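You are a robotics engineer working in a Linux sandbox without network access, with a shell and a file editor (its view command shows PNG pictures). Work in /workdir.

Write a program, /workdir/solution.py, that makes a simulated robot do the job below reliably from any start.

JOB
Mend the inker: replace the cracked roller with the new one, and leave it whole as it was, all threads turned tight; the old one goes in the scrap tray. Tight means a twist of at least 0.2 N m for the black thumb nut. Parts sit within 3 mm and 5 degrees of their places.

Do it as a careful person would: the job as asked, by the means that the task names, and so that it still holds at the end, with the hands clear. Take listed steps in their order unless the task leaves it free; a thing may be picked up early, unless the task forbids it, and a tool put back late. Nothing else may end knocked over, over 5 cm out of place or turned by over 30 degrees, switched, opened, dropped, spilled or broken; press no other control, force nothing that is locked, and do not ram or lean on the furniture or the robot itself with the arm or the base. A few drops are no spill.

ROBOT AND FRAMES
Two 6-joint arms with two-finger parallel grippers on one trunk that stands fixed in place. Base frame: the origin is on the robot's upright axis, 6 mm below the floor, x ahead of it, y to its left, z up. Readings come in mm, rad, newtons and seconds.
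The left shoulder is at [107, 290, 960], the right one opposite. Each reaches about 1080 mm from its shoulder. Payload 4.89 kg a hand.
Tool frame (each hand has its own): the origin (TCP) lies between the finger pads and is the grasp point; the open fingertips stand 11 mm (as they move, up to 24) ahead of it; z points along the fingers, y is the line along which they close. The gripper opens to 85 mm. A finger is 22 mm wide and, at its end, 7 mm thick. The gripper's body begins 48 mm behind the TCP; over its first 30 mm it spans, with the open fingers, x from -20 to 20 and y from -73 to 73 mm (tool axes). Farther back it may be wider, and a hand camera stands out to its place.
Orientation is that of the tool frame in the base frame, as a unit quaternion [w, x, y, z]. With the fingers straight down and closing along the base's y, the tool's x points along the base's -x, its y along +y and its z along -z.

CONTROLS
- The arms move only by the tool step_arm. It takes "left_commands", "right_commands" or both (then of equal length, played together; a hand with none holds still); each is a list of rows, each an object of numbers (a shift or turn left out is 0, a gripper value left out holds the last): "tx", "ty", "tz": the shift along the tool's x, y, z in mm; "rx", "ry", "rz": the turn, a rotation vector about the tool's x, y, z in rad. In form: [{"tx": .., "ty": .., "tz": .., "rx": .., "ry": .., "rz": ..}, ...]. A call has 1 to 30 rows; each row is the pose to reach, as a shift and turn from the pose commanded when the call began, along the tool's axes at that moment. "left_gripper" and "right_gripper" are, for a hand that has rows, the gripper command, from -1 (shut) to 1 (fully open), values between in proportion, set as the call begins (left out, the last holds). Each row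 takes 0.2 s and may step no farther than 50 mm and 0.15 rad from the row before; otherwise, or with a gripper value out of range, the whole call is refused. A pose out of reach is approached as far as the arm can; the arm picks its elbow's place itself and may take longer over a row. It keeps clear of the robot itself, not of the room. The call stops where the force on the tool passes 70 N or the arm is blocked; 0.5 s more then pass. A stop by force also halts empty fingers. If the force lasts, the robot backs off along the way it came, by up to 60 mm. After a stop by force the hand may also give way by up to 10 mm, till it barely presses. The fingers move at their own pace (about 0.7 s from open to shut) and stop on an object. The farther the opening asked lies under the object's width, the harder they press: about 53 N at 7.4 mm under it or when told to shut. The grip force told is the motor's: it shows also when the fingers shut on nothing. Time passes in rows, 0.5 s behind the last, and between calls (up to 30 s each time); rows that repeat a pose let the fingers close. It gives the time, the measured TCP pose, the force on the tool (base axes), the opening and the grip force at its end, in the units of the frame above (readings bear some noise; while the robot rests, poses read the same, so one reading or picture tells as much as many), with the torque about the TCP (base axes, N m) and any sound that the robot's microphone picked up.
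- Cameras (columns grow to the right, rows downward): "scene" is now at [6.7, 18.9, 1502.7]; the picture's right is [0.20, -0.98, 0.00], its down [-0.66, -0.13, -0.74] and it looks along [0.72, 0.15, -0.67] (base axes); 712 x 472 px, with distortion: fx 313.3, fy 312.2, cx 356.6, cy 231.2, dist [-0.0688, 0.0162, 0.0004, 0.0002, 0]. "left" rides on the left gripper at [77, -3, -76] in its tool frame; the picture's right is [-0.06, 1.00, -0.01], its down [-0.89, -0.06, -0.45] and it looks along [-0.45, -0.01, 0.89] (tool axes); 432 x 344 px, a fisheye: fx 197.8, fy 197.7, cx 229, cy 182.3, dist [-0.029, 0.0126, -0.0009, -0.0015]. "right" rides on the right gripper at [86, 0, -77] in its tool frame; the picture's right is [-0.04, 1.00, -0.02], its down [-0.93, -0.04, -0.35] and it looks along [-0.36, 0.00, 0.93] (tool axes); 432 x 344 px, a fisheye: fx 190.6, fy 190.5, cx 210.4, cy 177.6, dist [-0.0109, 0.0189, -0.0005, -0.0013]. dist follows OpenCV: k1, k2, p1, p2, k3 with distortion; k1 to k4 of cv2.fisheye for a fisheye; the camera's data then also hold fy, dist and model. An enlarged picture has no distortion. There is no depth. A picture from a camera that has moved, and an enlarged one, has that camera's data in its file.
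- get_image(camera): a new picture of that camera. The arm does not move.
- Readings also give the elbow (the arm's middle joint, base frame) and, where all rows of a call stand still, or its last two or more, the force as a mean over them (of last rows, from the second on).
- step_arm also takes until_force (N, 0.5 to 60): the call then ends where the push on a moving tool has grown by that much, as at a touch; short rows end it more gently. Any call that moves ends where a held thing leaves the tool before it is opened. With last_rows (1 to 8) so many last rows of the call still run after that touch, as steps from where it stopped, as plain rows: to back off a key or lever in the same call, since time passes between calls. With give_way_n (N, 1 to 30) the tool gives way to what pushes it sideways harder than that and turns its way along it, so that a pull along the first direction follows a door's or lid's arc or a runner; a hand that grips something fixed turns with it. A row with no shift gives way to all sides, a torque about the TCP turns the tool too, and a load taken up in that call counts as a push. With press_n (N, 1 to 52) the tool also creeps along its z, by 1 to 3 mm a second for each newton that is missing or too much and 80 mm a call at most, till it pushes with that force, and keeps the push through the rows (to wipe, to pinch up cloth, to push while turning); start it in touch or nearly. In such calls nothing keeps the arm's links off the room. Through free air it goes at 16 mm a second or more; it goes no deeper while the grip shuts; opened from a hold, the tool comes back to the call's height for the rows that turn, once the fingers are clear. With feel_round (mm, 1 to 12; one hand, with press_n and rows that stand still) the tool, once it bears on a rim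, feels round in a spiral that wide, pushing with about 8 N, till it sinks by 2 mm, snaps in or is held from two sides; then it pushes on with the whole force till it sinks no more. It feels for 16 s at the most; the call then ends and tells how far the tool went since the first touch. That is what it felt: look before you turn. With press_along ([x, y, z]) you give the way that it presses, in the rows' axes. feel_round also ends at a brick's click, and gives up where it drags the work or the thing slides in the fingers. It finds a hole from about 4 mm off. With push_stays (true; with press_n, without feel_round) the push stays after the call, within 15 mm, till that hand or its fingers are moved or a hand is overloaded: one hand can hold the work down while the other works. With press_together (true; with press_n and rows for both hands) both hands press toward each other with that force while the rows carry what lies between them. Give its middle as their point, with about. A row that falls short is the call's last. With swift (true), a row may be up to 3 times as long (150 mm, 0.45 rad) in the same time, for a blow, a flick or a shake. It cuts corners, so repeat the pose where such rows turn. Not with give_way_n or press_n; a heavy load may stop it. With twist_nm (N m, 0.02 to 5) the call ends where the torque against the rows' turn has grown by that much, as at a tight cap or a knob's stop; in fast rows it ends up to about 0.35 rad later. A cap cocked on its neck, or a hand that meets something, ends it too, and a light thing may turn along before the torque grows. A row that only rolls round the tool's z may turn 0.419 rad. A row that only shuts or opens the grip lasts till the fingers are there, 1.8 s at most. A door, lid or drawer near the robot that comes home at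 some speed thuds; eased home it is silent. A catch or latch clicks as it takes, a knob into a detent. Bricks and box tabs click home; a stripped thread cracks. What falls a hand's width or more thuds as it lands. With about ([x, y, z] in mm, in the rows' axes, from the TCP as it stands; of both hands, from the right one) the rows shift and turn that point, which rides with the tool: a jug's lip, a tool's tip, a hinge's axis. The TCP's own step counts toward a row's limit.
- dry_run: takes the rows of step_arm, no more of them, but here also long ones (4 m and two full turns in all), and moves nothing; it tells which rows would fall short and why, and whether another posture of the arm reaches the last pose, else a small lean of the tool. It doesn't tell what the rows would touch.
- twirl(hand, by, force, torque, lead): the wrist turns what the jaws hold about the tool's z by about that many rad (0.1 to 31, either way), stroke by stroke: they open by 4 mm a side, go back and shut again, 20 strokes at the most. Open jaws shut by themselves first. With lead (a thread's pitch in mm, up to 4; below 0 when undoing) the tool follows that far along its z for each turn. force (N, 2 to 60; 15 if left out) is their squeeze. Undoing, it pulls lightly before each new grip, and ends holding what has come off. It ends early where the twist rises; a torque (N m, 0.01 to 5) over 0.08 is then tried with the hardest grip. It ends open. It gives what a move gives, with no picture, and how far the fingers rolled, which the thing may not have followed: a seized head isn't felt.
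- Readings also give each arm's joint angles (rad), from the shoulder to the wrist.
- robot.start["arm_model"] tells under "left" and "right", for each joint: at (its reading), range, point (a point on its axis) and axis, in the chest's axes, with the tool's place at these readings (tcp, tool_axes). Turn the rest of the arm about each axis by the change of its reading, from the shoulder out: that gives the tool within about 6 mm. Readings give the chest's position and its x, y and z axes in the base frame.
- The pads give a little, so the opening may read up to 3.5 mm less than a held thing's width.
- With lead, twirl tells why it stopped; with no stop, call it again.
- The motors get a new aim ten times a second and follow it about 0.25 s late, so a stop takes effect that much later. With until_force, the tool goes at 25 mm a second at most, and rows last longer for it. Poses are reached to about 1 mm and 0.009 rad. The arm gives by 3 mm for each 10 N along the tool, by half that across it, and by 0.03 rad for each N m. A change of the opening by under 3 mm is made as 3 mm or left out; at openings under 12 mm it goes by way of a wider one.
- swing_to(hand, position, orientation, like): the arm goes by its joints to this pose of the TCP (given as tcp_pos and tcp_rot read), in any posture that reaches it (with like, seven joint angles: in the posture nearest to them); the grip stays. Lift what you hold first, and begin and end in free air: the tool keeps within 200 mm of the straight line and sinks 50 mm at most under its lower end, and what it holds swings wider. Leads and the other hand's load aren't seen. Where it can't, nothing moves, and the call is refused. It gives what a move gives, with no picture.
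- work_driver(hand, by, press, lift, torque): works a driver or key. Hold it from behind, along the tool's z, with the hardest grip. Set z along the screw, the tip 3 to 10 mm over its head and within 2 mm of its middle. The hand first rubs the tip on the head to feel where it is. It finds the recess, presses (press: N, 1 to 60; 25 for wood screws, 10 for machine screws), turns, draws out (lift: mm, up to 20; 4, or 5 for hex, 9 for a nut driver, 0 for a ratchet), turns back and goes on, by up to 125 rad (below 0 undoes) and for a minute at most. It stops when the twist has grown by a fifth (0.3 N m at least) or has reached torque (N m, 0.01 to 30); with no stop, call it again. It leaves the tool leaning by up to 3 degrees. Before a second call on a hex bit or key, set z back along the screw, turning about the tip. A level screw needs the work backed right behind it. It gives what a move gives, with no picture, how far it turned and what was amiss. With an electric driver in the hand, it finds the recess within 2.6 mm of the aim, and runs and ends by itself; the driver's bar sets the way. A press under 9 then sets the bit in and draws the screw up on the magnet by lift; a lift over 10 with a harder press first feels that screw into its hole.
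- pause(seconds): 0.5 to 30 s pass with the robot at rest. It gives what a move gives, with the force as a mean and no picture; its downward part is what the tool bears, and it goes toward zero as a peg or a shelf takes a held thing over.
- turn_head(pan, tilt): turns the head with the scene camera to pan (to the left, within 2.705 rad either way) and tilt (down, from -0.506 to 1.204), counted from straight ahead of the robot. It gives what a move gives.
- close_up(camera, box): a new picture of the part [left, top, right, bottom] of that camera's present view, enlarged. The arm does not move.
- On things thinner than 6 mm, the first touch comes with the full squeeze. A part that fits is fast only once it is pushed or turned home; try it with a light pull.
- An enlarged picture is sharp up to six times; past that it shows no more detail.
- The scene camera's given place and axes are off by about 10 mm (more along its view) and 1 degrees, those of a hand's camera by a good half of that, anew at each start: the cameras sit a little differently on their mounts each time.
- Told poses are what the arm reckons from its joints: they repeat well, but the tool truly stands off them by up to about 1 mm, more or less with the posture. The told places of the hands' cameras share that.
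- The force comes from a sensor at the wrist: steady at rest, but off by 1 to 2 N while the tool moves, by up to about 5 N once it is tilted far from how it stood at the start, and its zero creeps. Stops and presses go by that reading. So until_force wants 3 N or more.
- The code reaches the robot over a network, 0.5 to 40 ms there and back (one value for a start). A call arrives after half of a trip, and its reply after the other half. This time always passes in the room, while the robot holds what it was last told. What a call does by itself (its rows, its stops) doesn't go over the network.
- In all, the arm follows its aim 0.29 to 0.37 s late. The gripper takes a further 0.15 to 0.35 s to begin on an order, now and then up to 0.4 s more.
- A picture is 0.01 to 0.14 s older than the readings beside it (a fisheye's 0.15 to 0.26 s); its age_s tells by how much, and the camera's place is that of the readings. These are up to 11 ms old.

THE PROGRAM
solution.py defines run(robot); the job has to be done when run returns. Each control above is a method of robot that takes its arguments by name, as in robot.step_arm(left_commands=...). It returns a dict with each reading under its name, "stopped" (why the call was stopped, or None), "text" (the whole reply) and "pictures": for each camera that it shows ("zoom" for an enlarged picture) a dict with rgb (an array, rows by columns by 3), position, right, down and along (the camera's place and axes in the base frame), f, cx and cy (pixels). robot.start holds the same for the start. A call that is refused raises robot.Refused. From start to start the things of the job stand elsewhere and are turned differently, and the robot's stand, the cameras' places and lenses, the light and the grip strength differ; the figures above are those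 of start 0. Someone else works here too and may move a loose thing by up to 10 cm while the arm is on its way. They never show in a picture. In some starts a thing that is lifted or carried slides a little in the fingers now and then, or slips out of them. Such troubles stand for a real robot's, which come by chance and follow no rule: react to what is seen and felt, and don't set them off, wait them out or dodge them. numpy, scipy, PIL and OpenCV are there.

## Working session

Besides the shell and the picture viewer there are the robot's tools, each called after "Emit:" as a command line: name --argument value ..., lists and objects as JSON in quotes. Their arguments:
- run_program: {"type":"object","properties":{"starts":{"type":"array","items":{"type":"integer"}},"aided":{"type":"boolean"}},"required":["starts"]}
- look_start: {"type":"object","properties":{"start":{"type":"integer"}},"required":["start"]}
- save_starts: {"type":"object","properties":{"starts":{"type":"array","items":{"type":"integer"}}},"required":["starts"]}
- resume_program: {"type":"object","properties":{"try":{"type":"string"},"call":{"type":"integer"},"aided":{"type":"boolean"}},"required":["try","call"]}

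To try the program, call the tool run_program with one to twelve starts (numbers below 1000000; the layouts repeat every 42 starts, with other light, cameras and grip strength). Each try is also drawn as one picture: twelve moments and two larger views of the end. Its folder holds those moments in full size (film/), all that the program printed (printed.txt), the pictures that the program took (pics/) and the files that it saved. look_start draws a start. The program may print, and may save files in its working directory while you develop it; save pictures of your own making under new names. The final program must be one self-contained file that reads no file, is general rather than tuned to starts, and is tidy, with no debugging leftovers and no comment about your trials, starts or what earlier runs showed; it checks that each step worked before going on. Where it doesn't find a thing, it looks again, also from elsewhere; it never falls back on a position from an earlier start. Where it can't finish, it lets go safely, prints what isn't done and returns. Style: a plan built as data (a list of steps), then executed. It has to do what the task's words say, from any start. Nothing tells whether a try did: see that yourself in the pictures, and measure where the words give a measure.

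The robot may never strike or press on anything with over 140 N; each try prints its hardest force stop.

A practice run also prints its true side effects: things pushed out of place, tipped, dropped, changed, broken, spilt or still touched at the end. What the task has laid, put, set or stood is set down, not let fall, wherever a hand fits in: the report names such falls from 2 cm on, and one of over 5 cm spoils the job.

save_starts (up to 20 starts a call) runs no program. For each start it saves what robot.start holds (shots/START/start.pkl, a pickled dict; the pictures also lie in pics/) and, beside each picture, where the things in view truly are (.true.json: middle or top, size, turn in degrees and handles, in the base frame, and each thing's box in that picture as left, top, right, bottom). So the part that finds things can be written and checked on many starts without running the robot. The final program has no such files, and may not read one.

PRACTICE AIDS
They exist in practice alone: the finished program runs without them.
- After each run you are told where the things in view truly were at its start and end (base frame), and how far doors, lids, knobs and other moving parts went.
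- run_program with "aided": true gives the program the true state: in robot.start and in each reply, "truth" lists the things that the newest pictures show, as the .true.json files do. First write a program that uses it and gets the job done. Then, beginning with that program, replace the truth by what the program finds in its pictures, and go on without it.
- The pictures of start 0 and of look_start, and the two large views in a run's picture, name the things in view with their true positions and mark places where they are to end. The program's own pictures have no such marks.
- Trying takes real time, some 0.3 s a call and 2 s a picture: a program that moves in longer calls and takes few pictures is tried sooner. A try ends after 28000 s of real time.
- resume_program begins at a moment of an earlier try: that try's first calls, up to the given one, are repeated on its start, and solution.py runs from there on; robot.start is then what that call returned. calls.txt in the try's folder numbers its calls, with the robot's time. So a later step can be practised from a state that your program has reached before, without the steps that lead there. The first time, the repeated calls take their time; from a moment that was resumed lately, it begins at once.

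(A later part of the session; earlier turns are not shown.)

```bash
cd /workdir && ls . src dev runs && wc -l src/*.py dev/*.py
```

```text
.:
dev
pics
runs
shots
solution.py
src
start0
tab.py

dev:
X.pkl
base.py
collect.py
dbg.py
dimfit.py
dims.json
dims.py
lib.py
main_survey.py
mont.py
reach.py
t1.py
t2.py
t3.py

runs:
002_start1
005_start0
006_start0
007_start0
008_start0
009_start12
009_start2
009_start25
009_start29
009_start38
009_start9
010_start16
010_start27
010_start29
010_start38

src:
10_geometry.py
20_shapes.py
30_arm.py
40_vision.py
50_parts.py
60_bench.py
   89 src/10_geometry.py
  151 src/20_shapes.py
  125 src/30_arm.py
  345 src/40_vision.py
   65 src/50_parts.py
  228 src/60_bench.py
   42 dev/base.py
   60 dev/collect.py
   53 dev/dbg.py
   79 dev/dimfit.py
   58 dev/dims.py
   16 dev/lib.py
   11 dev/main_survey.py
   11 dev/mont.py
   19 dev/reach.py
    7 dev/t1.py
   12 dev/t2.py
   18 dev/t3.py
 1389 total
```

```bash
cd /workdir && cat src/10_geometry.py src/20_shapes.py src/30_arm.py
```

```text
import cv2
import numpy as np
from scipy import ndimage
from scipy.spatial import ConvexHull
from scipy.spatial.transform import Rotation

HANDS = ("left", "right")
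SIDE = {"left": 1.0, "right": -1.0}
UP = np.array([0.0, 0.0, 1.0])
PIXEL_OFFSET = 0.5
IMPOSSIBLE = 1e4


class Trouble(Exception):
    """A step did not work."""


# ---------------------------------------------------------------- poses (4 x 4, mm)

def shift(x=0.0, y=0.0, z=0.0):
    pose = np.eye(4)
    pose[:3, 3] = x, y, z
    return pose


def turn(x=0.0, y=0.0, z=0.0):
    pose = np.eye(4)
    pose[:3, :3] = cv2.Rodrigues(np.array([x, y, z], float))[0]
    return pose


def inverse(pose):
    back = np.eye(4)
    back[:3, :3] = pose[:3, :3].T
    back[:3, 3] = -pose[:3, :3].T @ pose[:3, 3]
    return back


def apply(pose, points):
    return np.asarray(points, float) @ pose[:3, :3].T + pose[:3, 3]


def rotvec(pose):
    return Rotation.from_matrix(pose[:3, :3]).as_rotvec()


def nudge(step):
    """A shift and a turn as a pose."""
    return shift(*step[:3]) @ turn(*step[3:6])


def motion(pose):
    """A pose as a shift and a turn."""
    return np.r_[pose[:3, 3], rotvec(pose)]


def placed(pose, point):
    """The same orientation at another point."""
    return shift(*(np.asarray(point) - pose[:3, 3])) @ pose


def raised(pose, height):
    return shift(z=height) @ pose


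def at_height(pose, z):
    return raised(pose, z - pose[2, 3])


def between(a, b, share):
    swung = a @ turn(*share * rotvec(inverse(a) @ b))
    return placed(swung, a[:3, 3] + share * (b[:3, 3] - a[:3, 3]))


def gap(a, b):
    """Distance and angle between two poses."""
    return np.linalg.norm(a[:3, 3] - b[:3, 3]), np.linalg.norm(rotvec(inverse(a) @ b))


def heading(pose):
    """Turn of a thing about the upright, read from its y axis."""
    return np.arctan2(-pose[0, 1], pose[1, 1])


def unit(vectors):
    return vectors / np.maximum(np.linalg.norm(vectors, axis=-1, keepdims=True), 1e-9)


DOWN = turn(y=np.pi)


# ---------------------------------------------------------------- shapes

class Body:
    """A rigid thing made of convex solids, each given by its corners."""

    def __init__(self, *solids):
        self.solids, self.corners = solids, np.vstack(solids)
        self.planes, ends, normals, first = [], [], [], 0
        for corners in solids:
            hull = ConvexHull(corners)
            self.planes.append(np.unique(hull.equations.round(6), axis=0))
            for face, neighbours in enumerate(hull.neighbors):
                for i, other in enumerate(neighbours):
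                    pair = hull.equations[[face, other], :3]
                    if other > face and pair[0] @ pair[1] < 0.99999:
                        ends.append(first + np.delete(hull.simplices[face], i))
                        normals.append(pair)
            first += len(corners)
        self.ends, self.normals = np.array(ends), np.array(normals)
        self.sharp = np.sum(self.normals[:, 0] * self.normals[:, 1], axis=1) < 0.9

    def edges_from(self, eye):
        """Corner pairs of the creases and silhouettes that face the eye."""
        facing = np.einsum("efi,ei->ef", self.normals, eye - self.corners[self.ends[:, 0]]) > 0
        return self.ends[np.where(self.sharp, facing.any(axis=1), facing[:, 0] != facing[:, 1])]

    def hides(self, points, eye):
        hidden = np.zeros(len(points), bool)
        for planes in self.planes:
            start = points @ planes[:, :3].T + planes[:, 3] + 0.05
            rise = planes[:, :3] @ eye + planes[:, 3] + 0.05 - start
            cut = -start / np.where(np.abs(rise) < 1e-9, 1e-9, rise)
            hidden |= np.where(rise < 0, cut, 0).max(axis=1).clip(0) < np.where(rise >= 0, cut, 1).min(axis=1)
        return hidden

    def distance(self, points):
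        """A lower bound of each point's distance; below zero inside."""
        return np.min([(points @ planes[:, :3].T + planes[:, 3]).max(axis=1) for planes in self.planes], axis=0)


def block(xs, ys, zs):
    return np.array([(x, y, z) for x in xs for y in ys for z in zs], float)


def prism(profile, ys):
    """An (x, z) profile drawn out along y."""
    return np.array([(x, y, z) for x, z in profile for y in ys], float)


def circle(radius, sides=40):
    angles = (np.arange(sides) + 0.5) * 2 * np.pi / sides
    return radius * np.c_[np.cos(angles), np.sin(angles)]


def post(radius, zs, sides=40):
    return prism(circle(radius, sides), zs)[:, [0, 2, 1]]


def both(value):
    return -value, value


# The inker's parts at their nominal size; one scale for all of them is measured at each start.
# Their x points away from the robot, their y along the rollers and their z up.
FRAME_TOP, BRIDGE_TOP, STUD_TOP, STUD_Y = 165.4, 175.2, 182.5, 90.0
STACK_FOOT, BEARING, ROLLER_END = 52.2, 8.0, 78.3
BRIDGE_HALF, BRIDGE_FOOT, NUT_HALF, NUT_RADIUS = 4.9, 15.3, 7.65, 13.35
RACK_SEATS, RACK_SEAT_Z, RACK_TOP, RACK_FLOOR = (-114.0, -38.0, 38.0, 114.0), 34.5, 37.4, 7.3
TRAY_RIM, TRAY_FLOOR = 41.0, 4.0
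PITCH = 1.0


def frame_body():
    solids = [block(both(55), both(125), (0, 11.2)), prism(circle(18.2), both(68)) + [0, 0, 34.1]]
    for end in (1, -1):
        solids.append(prism([(-44.7, 11.2), (44.7, 11.2), (-22.1, FRAME_TOP), (22.1, FRAME_TOP)], (end * 79.8, end * 100)))
        cheek = np.array([(44.7, 11.2), (8.6, 11.2), (8.6, FRAME_TOP - 6), (12, FRAME_TOP), (22.1, FRAME_TOP)])
        solids += [prism(cheek * [face, 1], (end * 68, end * 79.8)) for face in (1, -1)]
        stud = np.vstack([post(2.9, (FRAME_TOP, STUD_TOP - 1), 20), post(2.0, (STUD_TOP,), 20)])
        solids.append(stud + [0, end * STUD_Y, 0])
    return Body(*solids)


def roller_body(radius):
    bearings = [prism(circle(BEARING, 24), (end * 69.5, end * ROLLER_END)) for end in (1, -1)]
    return Body(prism(circle(radius), both(64)), prism(circle(3.7, 16), both(69.5)), *bearings)


def bridge_body():
    solids = [block(both(11.9), both(100), both(BRIDGE_HALF))]
    for end in (1, -1):
        solids.append(block(both(7), (end * 70, end * 78), (-BRIDGE_FOOT, -BRIDGE_HALF)))
        solids.append(post(4.0, both(BRIDGE_HALF + 0.01), 20) + [0, end * STUD_Y, 0])
    return Body(*solids)


def nut_body():
    return Body(post(NUT_RADIUS, (-3.1, NUT_HALF)), post(7.0, (-NUT_HALF, -3.1), 24), post(3.3, both(NUT_HALF + 0.01), 20))


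def rack_body():
    solids = [block(both(155), both(81), (0, RACK_FLOOR))]
    stops = [-151] + [seat + side for seat in RACK_SEATS for side in both(13)] + [151]
    for end in (1, -1):
        solids.append(block(both(155), (end * 81, end * 85), (0, RACK_TOP)))
        solids.append(block(both(151), (end * 68, end * 81), (RACK_FLOOR, 26.7)))
        solids += [block(stops[i:i + 2], (end * 68, end * 81), (26.7, RACK_TOP)) for i in range(0, 10, 2)]
    return Body(*solids)


def tray_body(width, length):
    x, y = width / 2, length / 2
    walls = [block((s * x, s * (x - 3)), both(y), (0, TRAY_RIM)) for s in (1, -1)]
    walls += [block(both(x), (s * y, s * (y - 3)), (0, TRAY_RIM)) for s in (1, -1)]
    return Body(block(both(x), both(y), (0, TRAY_FLOOR)), *walls)


def fingertip(opening):
    """How far the fingertips stand ahead of the TCP."""
    return np.sqrt(57.15 ** 2 - (opening / 2 - 5.8) ** 2) - 32.85


def pads_body(opening):
    """The finger pads as the hand's camera sees them."""
    half, tip = opening / 2, fingertip(opening) - 3.2
    return Body(*[block(both(10.9), (s * (half + a), s * (half + b)), (tip - 34.1, tip))
                  for s in (1, -1) for a, b in ((0, 1.53), (1.53, 6.6))])


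def knuckles_body(opening):
    """The rest of the gripper, as far as it can hide things from the hand's camera."""
    half, tip = opening / 2, fingertip(opening)
    solids = [block(both(20), both(40), (-72, -48))]
    for s in (1, -1):
        solids.append(block(both(8), (s * (half + 6.6), s * (half + 15)), (tip - 45, tip - 10)))
        solids.append(np.vstack([block(both(16), (s * (half + 4), s * (half + 34)), (tip - 39,)),
                                 block(both(20), (s * 5, s * 68), (-70,))]))
    return Body(*solids)


def hand_points(opening):
    """Points on the fingertips, and points on the rest of the hand with its camera."""
    half, tip = opening / 2, fingertip(opening)
    tips = block((-11, 0, 11), (*both(half), *both(half + 7)), (tip, tip - 8, tip - 16))
    rest = [block(both(8), both(half + 14), (tip - 15, tip - 28)), block(both(18), both(half + 30), (tip - 42,)),
            block(both(20), (0, *both(35), *both(62 + half / 4)), (-48, -70)), post(38, (-90, -115), 12),
            block((-56,), (-18, 0, 18), (-78, -98, -118)), block((63, 84, 101), (-18, 0, 18), (-80, -104)),
            block((75, 90), (-18, 0, 18), (-69,)), block((48,), both(8), (-98,))]
    return tips, np.vstack(rest)


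# ---------------------------------------------------------------- the arms

UPPER_ARM, FOREARM, WRIST_ACROSS, WRIST_LINK, TOOL_LENGTH, ARM_OFFSET = 425.0, 392.0, 127.0, 100.0, 242.0, 134.0
ROLL_LIMIT = 2.93
ROW_KEYS = ("tx", "ty", "tz", "rx", "ry", "rz")


class Arm:
    """One arm: its geometry, its readings and its moves."""

    def __init__(self, robot, name):
        self.robot, self.name, self.side = robot, name, SIDE[name]
        start = robot.start
        self.base = np.add(start["chest position"], start["arm_model"][name]["point"][0])
        self.note(start)
        self.aim = self.pose

    def note(self, reply):
        w, x, y, z = reply[self.name + "_tcp_rot"]
        self.pose = shift(*reply[self.name + "_tcp_pos"]) @ turn(*Rotation.from_quat([x, y, z, w]).as_rotvec())
        self.force = np.array(reply[self.name + "_ft_force"], float)
        self.moment = np.array(reply[self.name + "_moment"], float)
        self.opening = float(reply[self.name + "_gripper_width"])
        self.squeeze = float(reply[self.name + "_gripper_force"])
        self.stopped = reply["stopped"]
        self.reply = reply  #DBG

    def posture(self, tool):
        """Spare reach, wrist roll and the links (end, end, radius) with the tool at this pose."""
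        along = tool[:3, 2]
        wrist = tool[:3, 3] - TOOL_LENGTH * along
        x, y, _ = wrist - self.base
        pan = np.arctan2(y, x) + self.side * np.arcsin(min(1.0, ARM_OFFSET / np.hypot(x, y)))
        out, across = np.array([np.cos(pan), np.sin(pan), 0]), np.array([-np.sin(pan), np.cos(pan), 0])
        link = unit(np.cross(along, across))
        knuckle = wrist - WRIST_LINK * link
        cuff = knuckle + WRIST_ACROSS * self.side * across
        far, high = (cuff - self.base) @ out, cuff[2] - self.base[2]
        span = np.hypot(far, high)
        bend = np.arccos(np.clip((UPPER_ARM ** 2 + span ** 2 - FOREARM ** 2) / (2 * UPPER_ARM * span), -1, 1))
        lift = np.arctan2(high, far) + bend
        elbow = self.base + UPPER_ARM * (np.cos(lift) * out + np.sin(lift) * UP)
        roll = np.arctan2(link @ tool[:3, 1], -link @ tool[:3, 0])
        links = [(elbow, cuff, 45), (cuff + 25 * self.side * across, knuckle, 45),
                 (knuckle - 25 * link, wrist, 44), (wrist, tool[:3, 3] - 125 * along, 40)]
        return UPPER_ARM + FOREARM - span, roll, links

    def within_reach(self, tool):
        """This pose, drawn toward the shoulder till the arm reaches it."""
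        while self.posture(tool)[0] < 12 and np.linalg.norm((self.base - tool[:3, 3])[:2]) > 400:
            tool = shift(*5 * unit((self.base - tool[:3, 3]) * [1, 1, 0])) @ tool
        return tool

    def send(self, steps, opening=None, **options):
        """One call; each step is a shift and a turn from the pose last aimed at."""
        rows = [dict(zip(ROW_KEYS, map(float, np.round(step, 5)))) for step in steps]
        if opening is not None:
            options[self.name + "_gripper"] = float(np.clip(opening / 42.5 - 1, -1, 1))
        self.note(self.robot.step_arm(**{self.name + "_commands": rows}, **options))
        self.aim = self.aim @ nudge(steps[-1])
        if self.stopped or "press_n" in options:
            self.aim = self.pose
        debug_call(self, rows, options)  #DBG

    def way(self, start, goal, pace=40.0):
        """Poses along a straight line, easing in and out, with the wrist rolling inside its range."""
        rolls = [self.posture(pose)[1] for pose in (start, goal)]
        first, last = start @ turn(z=rolls[0]), goal @ turn(z=rolls[1])
        count = int(np.ceil(1.25 * max(gap(start, goal)[0] / pace, gap(start, goal)[1] / 0.145, 0.1)))
        while True:
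            shares = np.arange(count + 1) / count
            shares -= 0.25 * np.sin(2 * np.pi * shares) / (2 * np.pi)
            poses = [between(first, last, s) @ turn(z=-rolls[0] - s * (rolls[1] - rolls[0])) for s in shares]
            if max(gap(a, b)[1] for a, b in zip(poses, poses[1:])) < 0.148:
                return poses[1:]
            count += 1

    def travel(self, *goals, opening=None, pace=40.0):
        """Move through free air by way of these poses."""
        poses = [pose for leg in zip((self.aim, *goals), goals) for pose in self.way(*leg, pace)] + [goals[-1]]
        for first in range(0, len(poses), 30):
            back = inverse(self.aim)
            self.send([motion(back @ pose) for pose in poses[first:first + 30]], opening)
            if self.stopped:
                raise Trouble(f"the {self.name} arm was stopped: {self.stopped}")
        self.aim = between(self.aim, self.pose, 0.4)

    def steer(self, goal):
        """A short move that takes out the difference between the readings and the goal."""
        self.send([motion(inverse(self.pose) @ goal)] * 2)

    def feel(self, legs, force):
        """Go by these legs (shift in the base frame, mm a row) till something pushes back; tells whether it did."""
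        steps, done = [], np.zeros(3)
        for leg, pace in legs:
            count = int(np.ceil(np.linalg.norm(leg) / pace))
            steps += [np.r_[self.aim[:3, :3].T @ (done + leg * (i + 1) / count), 0, 0, 0] for i in range(count)]
            done = done + leg
        self.send(steps, until_force=force)
        return bool(self.stopped)

    def screw(self, hold, angle, rise, pace, opening=None, wait=0, **options):
        """Turn about the axis of a nut that lies at hold in the hand; anticlockwise from above is positive."""
        axis, centre = hold[:3, 2], hold[:3, 3]
        if abs(axis[2]) > 0.9999:
            axis, centre = -UP, np.zeros(3)
        else:
            pace = min(pace, 0.145)
        count = min(int(np.ceil(abs(angle) / pace)), 30 - wait)
        steps = [np.zeros(6)] * wait
        for share in np.arange(1, count + 1) / count:
            swing = share * angle * axis
            steps.append(np.r_[centre - apply(turn(*swing), centre) + share * rise * axis, swing])
        self.send(steps, opening, **options)

    def rise(self, height, rows=1, opening=None):
        self.send([np.r_[height * self.aim[2, :3], 0, 0, 0]] * rows, opening)

    def grip(self, opening):
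        self.rise(0.0, opening=opening)

    def rest(self):
        self.note(self.robot.pause(seconds=0.5))
```

```bash
cd /workdir && cat src/40_vision.py src/50_parts.py
```

```text
# ---------------------------------------------------------------- seeing

class Placed:
    """A body at a pose; a fit may change the pose and the scale."""

    def __init__(self, body, pose, scale=1.0):
        self.body, self.pose, self.scale = body, pose, scale

    @property
    def matrix(self):
        return self.pose @ np.diag([self.scale] * 3 + [1.0])

    def at(self, x=0.0, y=0.0, z=0.0):
        """The pose at a point of the body."""
        return self.pose @ shift(*self.scale * np.array([x, y, z]))

    def distance(self, points):
        return self.scale * self.body.distance(apply(np.linalg.inv(self.matrix), points))

    def adjust(self, change):
        self.pose, self.scale = self.pose @ nudge(change), self.scale * (1 + change[6])


class View:
    """A picture with its camera. The mount corrects the place that the camera is said to have."""

    def __init__(self, picture, mount):
        self.rgb, self.mount = picture["rgb"], mount
        axes = np.column_stack([picture[k] for k in ("right", "down", "along")])
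        self.told = shift(*picture["position"]) @ turn(*Rotation.from_matrix(axes).as_rotvec())
        self.focal = np.array([picture["f"], picture.get("fy", picture["f"])])
        self.centre = np.array([picture["cx"], picture["cy"]]) - PIXEL_OFFSET
        self.model, self.dist = picture.get("model"), picture.get("dist")
        self.size = np.array(self.rgb.shape[1::-1])
        self.tone = cv2.GaussianBlur(np.log(self.rgb.astype(np.float32) + 25), (0, 0), 0.7)

    @property
    def pose(self):
        return self.told @ self.mount.pose

    def project(self, points):
        local = apply(inverse(self.pose), points)
        off = np.maximum(np.linalg.norm(local[..., :2], axis=-1), 1e-9)
        if self.model == "fisheye":
            angle = np.arctan2(off, local[..., 2])
            radius = angle * np.polyval([*self.dist[::-1], 1], angle ** 2)
        else:
            radius = np.minimum(off / np.maximum(local[..., 2], 1e-3), 20)
            if self.model == "radial":
                radius = radius * np.polyval([self.dist[1], self.dist[0], 1], radius ** 2)
        return self.centre + self.focal * local[..., :2] * (radius / off)[..., None]

    def inside(self, pixels, border=3):
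        return np.all((pixels >= border) & (pixels <= self.size - 1 - border), axis=-1)


def sample(image, pixels, border=cv2.BORDER_REPLICATE):
    """The image at a two-dimensional array of pixel positions."""
    return cv2.remap(image, pixels.astype(np.float32), None, cv2.INTER_LINEAR, borderMode=border)


def outline(view, thing, others=(), spacing=4.0):
    """Points (in the thing's own frame) on its visible edges, and the edges' normals in the picture."""
    matrix, eye = thing.matrix, view.pose[:3, 3]
    pairs = thing.body.edges_from(apply(np.linalg.inv(matrix), eye))
    ends = thing.body.corners[pairs]
    lengths = np.linalg.norm(np.diff(view.project(apply(matrix, ends)), axis=1)[:, 0], axis=1).clip(1e-6, 1500)
    total = np.cumsum(lengths)
    marks = np.arange(spacing / 2, total[-1], spacing)
    edge = np.searchsorted(total, marks)
    run = ends[edge, 1] - ends[edge, 0]
    share = (total[edge] - marks) / lengths[edge]
    local = ends[edge, 0] + share[:, None] * run
    world = apply(matrix, local)
    keep = np.flatnonzero(view.inside(view.project(world)))
    for other in [thing] + [o for o in others if o is not thing]:
        back = np.linalg.inv(other.matrix)
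        keep = keep[~other.body.hides(apply(back, world[keep]), apply(back, eye))]
    tangent = unit(view.project(apply(matrix, local[keep] + 0.1 * unit(run[keep]))) - view.project(world[keep]))
    outline.source = pairs[edge[keep]], share[keep]  #DBG
    return local[keep], tangent[:, ::-1] * [1, -1]


def edge_peaks(view, pixels, normals, reach):
    """Offsets and strengths (0 to 1) of the picture's edges along each normal."""
    steps = np.arange(-reach - 2, reach + 3)
    line = pixels[:, None] + steps[:, None] * normals[:, None]
    along = (normals[:, ::-1] * [1, -1])[:, None]
    strips = [sample(view.tone, line + k * along) for k in (-2, -1, 0, 1, 2)]
    profile = np.mean(strips, axis=0)
    slope = np.linalg.norm(profile[:, 2:] - profile[:, :-2], axis=2) / 2
    askew = np.linalg.norm(strips[3] + strips[4] - strips[0] - strips[1], axis=2)[:, 2:-2] / 6
    before, middle, after = slope[:, :-2], slope[:, 1:-1], slope[:, 2:]
    peak = (middle > before) & (middle >= after) & view.inside(line[:, 2:-2], 1)
    offsets = steps[2:-2] + peak * (after - before) / np.maximum(2 * (2 * middle - before - after), 1e-6)
    height = peak * np.maximum(middle - 1.5 * askew - 0.006, 0)
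    return offsets, height ** 2 / (height ** 2 + 0.03 ** 2)


def support(view, thing, others=(), slack=1.5):
    """The share of the thing's visible outline that the picture confirms, and the outline's length."""
    local, normals = outline(view, thing, others)
    if len(local) < 8:
        return 0.0, 0
    offsets, strength = edge_peaks(view, view.project(apply(thing.matrix, local)), normals, 3)
    return float(np.mean(np.max(strength * np.exp(-0.5 * (offsets / slack) ** 2), axis=1))), len(local)


def fit(sights, freedom, widths=(8, 4, 2, 1.2)):
    """Move things till their outlines lie on the pictures' edges.

    sights: (view, things to match, things that hide them); freedom: thing -> its seven spreads
    (shift, turn, scale, in its own frame); widths: the search widths in pixels, coarse to fine.
    """
    free = [(thing, i, s) for thing, spreads in freedom.items() for i, s in enumerate(spreads) if s]
    moved = np.zeros(len(free))
    for width in widths:
        slopes, offsets, strengths = [], [], []
        for view, things, others in sights:
            for thing in things:
                local, normals = outline(view, thing, [*things, *others])
                if not len(local):
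                    continue
                pixels = view.project(apply(thing.matrix, local))
                slope = np.zeros((len(local), len(free)))
                for column, (mover, i, spread) in enumerate(free):
                    if mover is thing or mover is view.mount:
                        state = mover.pose, mover.scale
                        mover.adjust(1e-3 * spread * np.eye(7)[i])
                        slope[:, column] = 1e3 * np.sum((view.project(apply(thing.matrix, local)) - pixels) * normals, axis=1)
                        mover.pose, mover.scale = state
                offset, strength = edge_peaks(view, pixels, normals, int(2.5 * width) + 1)
                slopes.append(slope)
                offsets.append(offset)
                strengths.append(strength)
        if not slopes:
            return
        slope, offset, strength = np.vstack(slopes), np.vstack(offsets), np.vstack(strengths)
        step = np.zeros(len(free))
        for blur in np.geomspace(width, 0.55 * width, 8):
            pull = strength * np.exp(-0.5 * ((offset - (slope @ step)[:, None]) / blur) ** 2)
            total = pull.sum(axis=1) + 1e-9
            weight = total / (total + 0.3) / (8 * blur ** 2)
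            target = np.sum(pull * offset, axis=1) / total
            step = np.linalg.solve(slope.T @ (weight[:, None] * slope) + np.eye(len(free)), slope.T @ (weight * target) - moved)
        moved += step
        for (mover, i, spread), amount in zip(free, step):
            mover.adjust(amount * spread * np.eye(7)[i])


def edge_maps(view, slack):
    """For eight directions: how near each pixel lies to an edge that runs that way."""
    gx, gy = (cv2.Sobel(view.tone, -1, *order, scale=1 / 8) for order in ((1, 0), (0, 1)))
    xx, yy, xy = (cv2.GaussianBlur((a * b).sum(axis=2), (0, 0), 0.8) for a, b in ((gx, gx), (gy, gy), (gx, gy)))
    energy = np.hypot(xx - yy, 2 * xy)
    strength, angle = energy / (energy + 0.03 ** 2), 0.5 * np.arctan2(2 * xy, xx - yy)
    disc = cv2.getStructuringElement(cv2.MORPH_ELLIPSE, (2 * int(slack / 2) + 1,) * 2)
    maps = [strength * np.cos(angle - np.float32(i * np.pi / 8)) ** 12 for i in range(8)]
    return np.stack([cv2.GaussianBlur(cv2.dilate(m, disc), (0, 0), max(0.5, slack / 3)) for m in maps])


def grid(spans, step):
    """Offsets that fill a box with these half sides."""
    return block(*[np.arange(-int(s / step), int(s / step) + 1) * step for s in spans])


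def search(view, thing, poses, offsets, step, others=(), bonus=None, keep=4):
    """The likeliest of these poses, each tried at all offsets, by the edges of one picture."""
    distance = np.linalg.norm(poses[0][:3, 3] - view.pose[:3, 3])
    maps = edge_maps(view, step * view.focal[0] / distance)
    found = []
    for pose in poses:
        trial = Placed(thing.body, pose, thing.scale)
        local, normals = outline(view, trial, others, 3.0)
        if len(local) < 8:
            continue
        some = slice(None, None, len(local) // 160 + 1)
        direction = np.round(np.arctan2(normals[some, 1], normals[some, 0]) * 8 / np.pi).astype(int) % 8
        pixels = view.project(apply(trial.matrix, local[some]) + offsets[:, None])
        column, row = np.moveaxis(np.round(pixels).clip(0, view.size - 1).astype(int), -1, 0)
        scores = np.mean(maps[direction, row, column] * view.inside(pixels, 0), axis=1)
        if bonus:
            scores = scores * bonus(view, trial, offsets)
        for _ in range(min(keep, 3)):
            best = np.argmax(scores)
            found.append((scores[best], shift(*offsets[best]) @ pose))
            scores[np.linalg.norm(offsets - offsets[best], axis=1) < 2.5 * step] = -1
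    return [pose for _, pose in sorted(found, key=lambda f: -f[0])[:keep]]


def best_fit(view, thing, poses, spreads, others=(), widths=(6, 3, 1.5)):
    """Fit the thing from each of these poses and leave it at the best; gives its support."""
    results, scale = [], thing.scale
    for pose in poses:
        thing.pose, thing.scale = pose, scale
        fit([(view, [thing], others)], {thing: spreads}, widths)
        results.append((support(view, thing, others)[0], thing.pose, thing.scale))
    score, thing.pose, thing.scale = max(results, key=lambda r: r[0], default=(0.0, thing.pose, scale))
    return score


def covered(view, things, grow=0):
    """The pixels that these things cover."""
    mask = np.zeros(view.rgb.shape[:2], np.uint8)
    for thing in things:
        for corners in thing.body.solids:
            pixels = view.project(apply(thing.matrix, corners)).clip(-3000, 3000)
            cv2.fillConvexPoly(mask, cv2.convexHull(pixels.round().astype(np.int32)), 1)
    return cv2.dilate(mask, np.ones((2 * grow + 1,) * 2, np.uint8)) > 0


def spot_inker(view, height):
    """Likely poses of the inker on a table of about this height, by its pattern of colours."""
    green, ys = (62, 88, 66), (-50, -25, 0, 25, 50)
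    patches = [(green, [(-44 + 0.147 * z, y, z) for y in (-92, -78, 78, 92) for z in (25, 55, 85, 115, 145)]),
               (green, block((-48,), (-112, -50, 0, 50, 112), (11,))), ((25, 25, 25), block(both(4), (-94, -86, 86, 94), (186,))),
               ((190, 182, 155), block((-12,), ys, (149, 153))), ((135, 72, 35), block((-15,), ys, (118, 124))),
               ((88, 84, 84), block((-19,), ys, (84,))), ((160, 160, 160), block((0,), ys, (175,)))]
    points = np.vstack([p for _, p in patches])
    wanted = np.log(np.vstack([[colour] * len(p) for colour, p in patches]) + 25.0)
    offsets = grid((330, 650, 0), 7) + [800, 0, height]

    def pattern(tones):
        tones = tones - tones.mean(axis=-2, keepdims=True)
        tones = tones - 0.6 * tones.mean(axis=-1, keepdims=True)
        return tones.reshape(*tones.shape[:-2], -1)

    found = []
    for yaw in np.radians(np.arange(-36, 37, 6)):
        pixels = view.project(apply(turn(z=yaw), points) + offsets[:, None])
        seen = pattern(sample(view.tone, pixels))
        scores = seen @ unit(pattern(wanted)) / (np.linalg.norm(seen, axis=1) + 0.3) * view.inside(pixels).all(axis=1)
        found.append((scores.max(), shift(*offsets[scores.argmax()]) @ turn(z=yaw)))
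    return max(found, key=lambda f: f[0])


class Table:
    """A map of the table round the inker: where it is bare, and how high other things stand."""

    CELL = 5.0

    def __init__(self, pose):
        self.pose = pose
        xs, ys = np.arange(-420, 421, self.CELL), np.arange(-700, 701, self.CELL)
        self.cells = apply(pose, block(xs, ys, (0,))).reshape(len(xs), len(ys), 3)
        self.corner = np.array([xs[0], ys[0]])

    def seen_as(self, view, mask, height=0.0):
        """A picture's mask, laid on the map at this height."""
        return sample(mask.astype(np.float32), view.project(self.cells + height * UP), cv2.BORDER_CONSTANT) > 0.5

    def bare_pixels(self, view, known):
        """The pixels that show bare table: large, smooth regions in the table's colour."""
        tone = cv2.GaussianBlur(view.tone, (0, 0), 0.8)
        slope = np.sqrt(sum(cv2.Sobel(tone, -1, *order, scale=1 / 8) ** 2 for order in ((1, 0), (0, 1))).sum(axis=2))
        labels, _ = ndimage.label(ndimage.binary_opening((slope < 0.028) & ~covered(view, known), iterations=1))
        probes = view.project(apply(self.pose, grid((170, 420, 0), 20) - [50, 0, 0]))
        column, row = probes[view.inside(probes)].astype(int).T
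        lit = view.rgb[row, column].max(axis=1) > 45
        votes = np.bincount(labels[row, column][lit], minlength=2)
        votes[0] = 0
        if votes.max() < 30:
            return np.zeros(labels.shape, bool)
        main = labels[row, column] == votes.argmax()
        off = tone - np.median(tone[row[main], column[main]], axis=0)
        level = off.mean(axis=2)
        alike = (np.abs(level) < 0.4) & (np.linalg.norm(off - level[..., None], axis=2) < 0.07)
        bare = np.isin(labels, np.flatnonzero(votes > 0.3 * votes.max())) & alike
        return ndimage.binary_dilation(bare, iterations=2, mask=alike)

    def carve(self, overview, views, known):
        """What lies between a camera and bare table is free air, if the overview or two other views say so."""
        masks = [(view, self.bare_pixels(view, known)) for view in (overview, *views)]

        def taken(height):
            free = [self.seen_as(view, mask, height) for view, mask in masks]
            return ~free[0] & (np.sum(free[1:], axis=0) < 2)

        middle = self.cells.shape[0] // 2
        rows = self.seen_as(*masks[0])[:middle, 70:-70].mean(axis=1)
        self.front = self.corner[0] + self.CELL * max(np.flatnonzero(rows[:-25] < 0.25), default=0)
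        depth = apply(inverse(self.pose), self.cells)[..., 0]
        blocked = ndimage.binary_opening(taken(0.0), np.ones((6, 6)))
        self.bare = ~blocked & (depth > self.front)
        apart = np.min([thing.distance(self.cells.reshape(-1, 3) + 2 * UP) for thing in known], axis=0).reshape(depth.shape)
        standing = ndimage.binary_opening(blocked & (depth > self.front + 10) & (apart > 20), np.ones((6, 6)))
        self.heights = np.zeros(depth.shape)
        for height in np.arange(15.0, 286.0, 15.0):
            self.heights[standing] = height
            standing = ndimage.binary_opening(standing & taken(height), np.ones((2, 2)))
        self.heights = ndimage.grey_dilation(self.heights, size=(3, 3))
        # Right behind the job's things no camera sees the table.
        self.heights = np.where(depth > 0, np.minimum(self.heights, 3 * (apart - 30)), self.heights)
        solid = self.heights[::2, ::2, None] > np.arange(0.0, 460.0, 10.0)
        self.air = np.full(solid.shape, 300.0)
        if solid.any():
            self.air = 10.0 * (ndimage.distance_transform_edt(~solid) - ndimage.distance_transform_edt(solid))

    def is_bare(self, points):
        return ndimage.map_coordinates(self.bare, self.index(points), order=0).all()

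    def index(self, points):
        return ((apply(inverse(self.pose), points)[:, :2] - self.corner) / self.CELL).T

    def distance(self, points):
        """How far these points are from the other things on the table."""
        level = (points[:, 2] - self.pose[2, 3]) / 10
        return ndimage.map_coordinates(self.air, [*self.index(points) / 2, level.clip(0)], order=1, cval=300.0)


def red_pixels(view, known):
    red, green, blue = np.moveaxis(view.tone, 2, 0)
    return (red - green > 0.5) & (red - blue > 0.3) & ~covered(view, known, 2)


def red_rectangle(table, views, known):
    """Pose, width and length of the largest red thing on the table."""
    seen = np.zeros(table.cells.shape[:2], bool)
    for view in views:
        mask = red_pixels(view, known)
        on_rim = table.seen_as(view, mask, TRAY_RIM / 2)
        regions, count = ndimage.label(ndimage.binary_dilation(ndimage.binary_opening(on_rim), iterations=3))
        if not count:
            continue
        sizes = np.bincount(regions[on_rim], minlength=count + 1)[1:]
        middles = np.array(ndimage.center_of_mass(on_rim, regions, range(1, count + 1))) * table.CELL
        pieces = 1 + np.flatnonzero((sizes > 0.12 * sizes.max()) & (np.linalg.norm(middles - middles[sizes.argmax()], axis=1) < 210))
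        near = np.zeros(mask.shape, np.uint8)
        spots = view.project(table.cells[np.isin(regions, pieces)] + TRAY_RIM / 2 * UP)
        cv2.fillConvexPoly(near, cv2.convexHull(spots.round().astype(np.int32)), 1)
        layers = []
        for height in (TRAY_RIM, TRAY_FLOOR):
            cells = cv2.findNonZero(table.seen_as(view, mask & (near > 0), height).astype(np.uint8))
            layers.append(np.zeros(seen.shape, np.uint8))
            if cells is not None:
                cv2.fillConvexPoly(layers[-1], cv2.convexHull(cells), 1)
        seen |= np.all(layers, axis=0)
    if seen.sum() < 100:
        return None, 0.0, 0.0
    corners = cv2.boxPoints(cv2.minAreaRect(table.cells[seen][:, :2].astype(np.float32)))
    short, long = sorted((corners[1] - corners[0], corners[2] - corners[1]), key=np.linalg.norm)
    yaw = np.arctan(-long[0] / (long[1] or 1e-9))
    return shift(*corners.mean(axis=0), table.pose[2, 3]) @ turn(z=yaw), np.linalg.norm(short), np.linalg.norm(long)


# ---------------------------------------------------------------- the loose parts

class Part(Placed):
    """A loose part. half is half its width in the fingers, foot how far it reaches below its origin."""

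    spins = [np.eye(4)]
    sides, leans = (np.pi / 2, -np.pi / 2), np.radians([0, -6, 6, -12, 12, -20, 20])

    def __init__(self, name, body, half, foot, pose, scale):
        super().__init__(body, pose, scale)
        self.name, self.half, self.foot = name, half * scale, foot * scale

    def grasp(self, side, lean, depth):
        """The tool's pose in the part's frame, with the fingertips this far below the part's origin."""
        ahead = (depth - 11 * abs(np.sin(lean))) / np.cos(lean)
        return turn(z=side) @ DOWN @ turn(y=lean) @ shift(z=ahead - fingertip(2 * self.half))

    def grasps(self):
        """Pairs of a grasp and what speaks against it."""
        return [(self.grasp(side, lean, depth), 5 * lean ** 2 + 0.12 * (self.depths[0] - depth))
                for side in self.sides for lean in self.leans for depth in self.depths]

    def level(self, pose):
        return shift(*pose[:3, 3]) @ turn(z=heading(pose))

    def extent(self, pose, margin=0.0):
        """The corners of a box round the part at this pose."""
        corners = self.scale * self.body.corners
        return apply(pose, block(*zip(corners.min(axis=0) - margin, corners.max(axis=0) + margin)))

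    def hull_points(self):
        low, high = self.scale * self.body.corners.min(axis=0), self.scale * self.body.corners.max(axis=0)
        return block((low[0], high[0]), np.linspace(low[1], high[1], 9), (low[2], high[2]))


class Roller(Part):
    spins = [turn(y=a) for a in np.radians(np.arange(-180, 180, 5))]
    depths = (17, 14, 11)
    loose = (3, 3, 2, 0.02, 0, 0.03, 0)
    gripped = (0.5, 3, 3, 0.05, 0, 0.005, 0)

    def __init__(self, name, radius, pose, scale):
        super().__init__(name, roller_body(radius), radius, radius, pose, scale)


class Bridge(Part):
    depths = (12, 9, 6, 3.5)
    loose = (3, 3, 1, 0.005, 0.01, 0.03, 0)
    gripped = (0.5, 3, 3, 0.05, 0.01, 0.005, 0)

    def __init__(self, name, pose, scale):
        super().__init__(name, bridge_body(), 12.0, BRIDGE_FOOT, pose, scale)


class Nut(Part):
    spins = [turn(z=a) for a in np.radians(np.arange(-180, 180, 20))]
    sides, leans = (0.0,), np.radians([0, -8, -14])
    loose = (3, 3, 0.7, 0, 0, 0, 0)
    gripped = (3, 0.5, 2, 0.01, 0.04, 0, 0)

    def __init__(self, name, pose, scale):
        super().__init__(name, nut_body(), 13.6, NUT_HALF, pose, scale)
        self.depths = (self.foot - 2.0,)
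```

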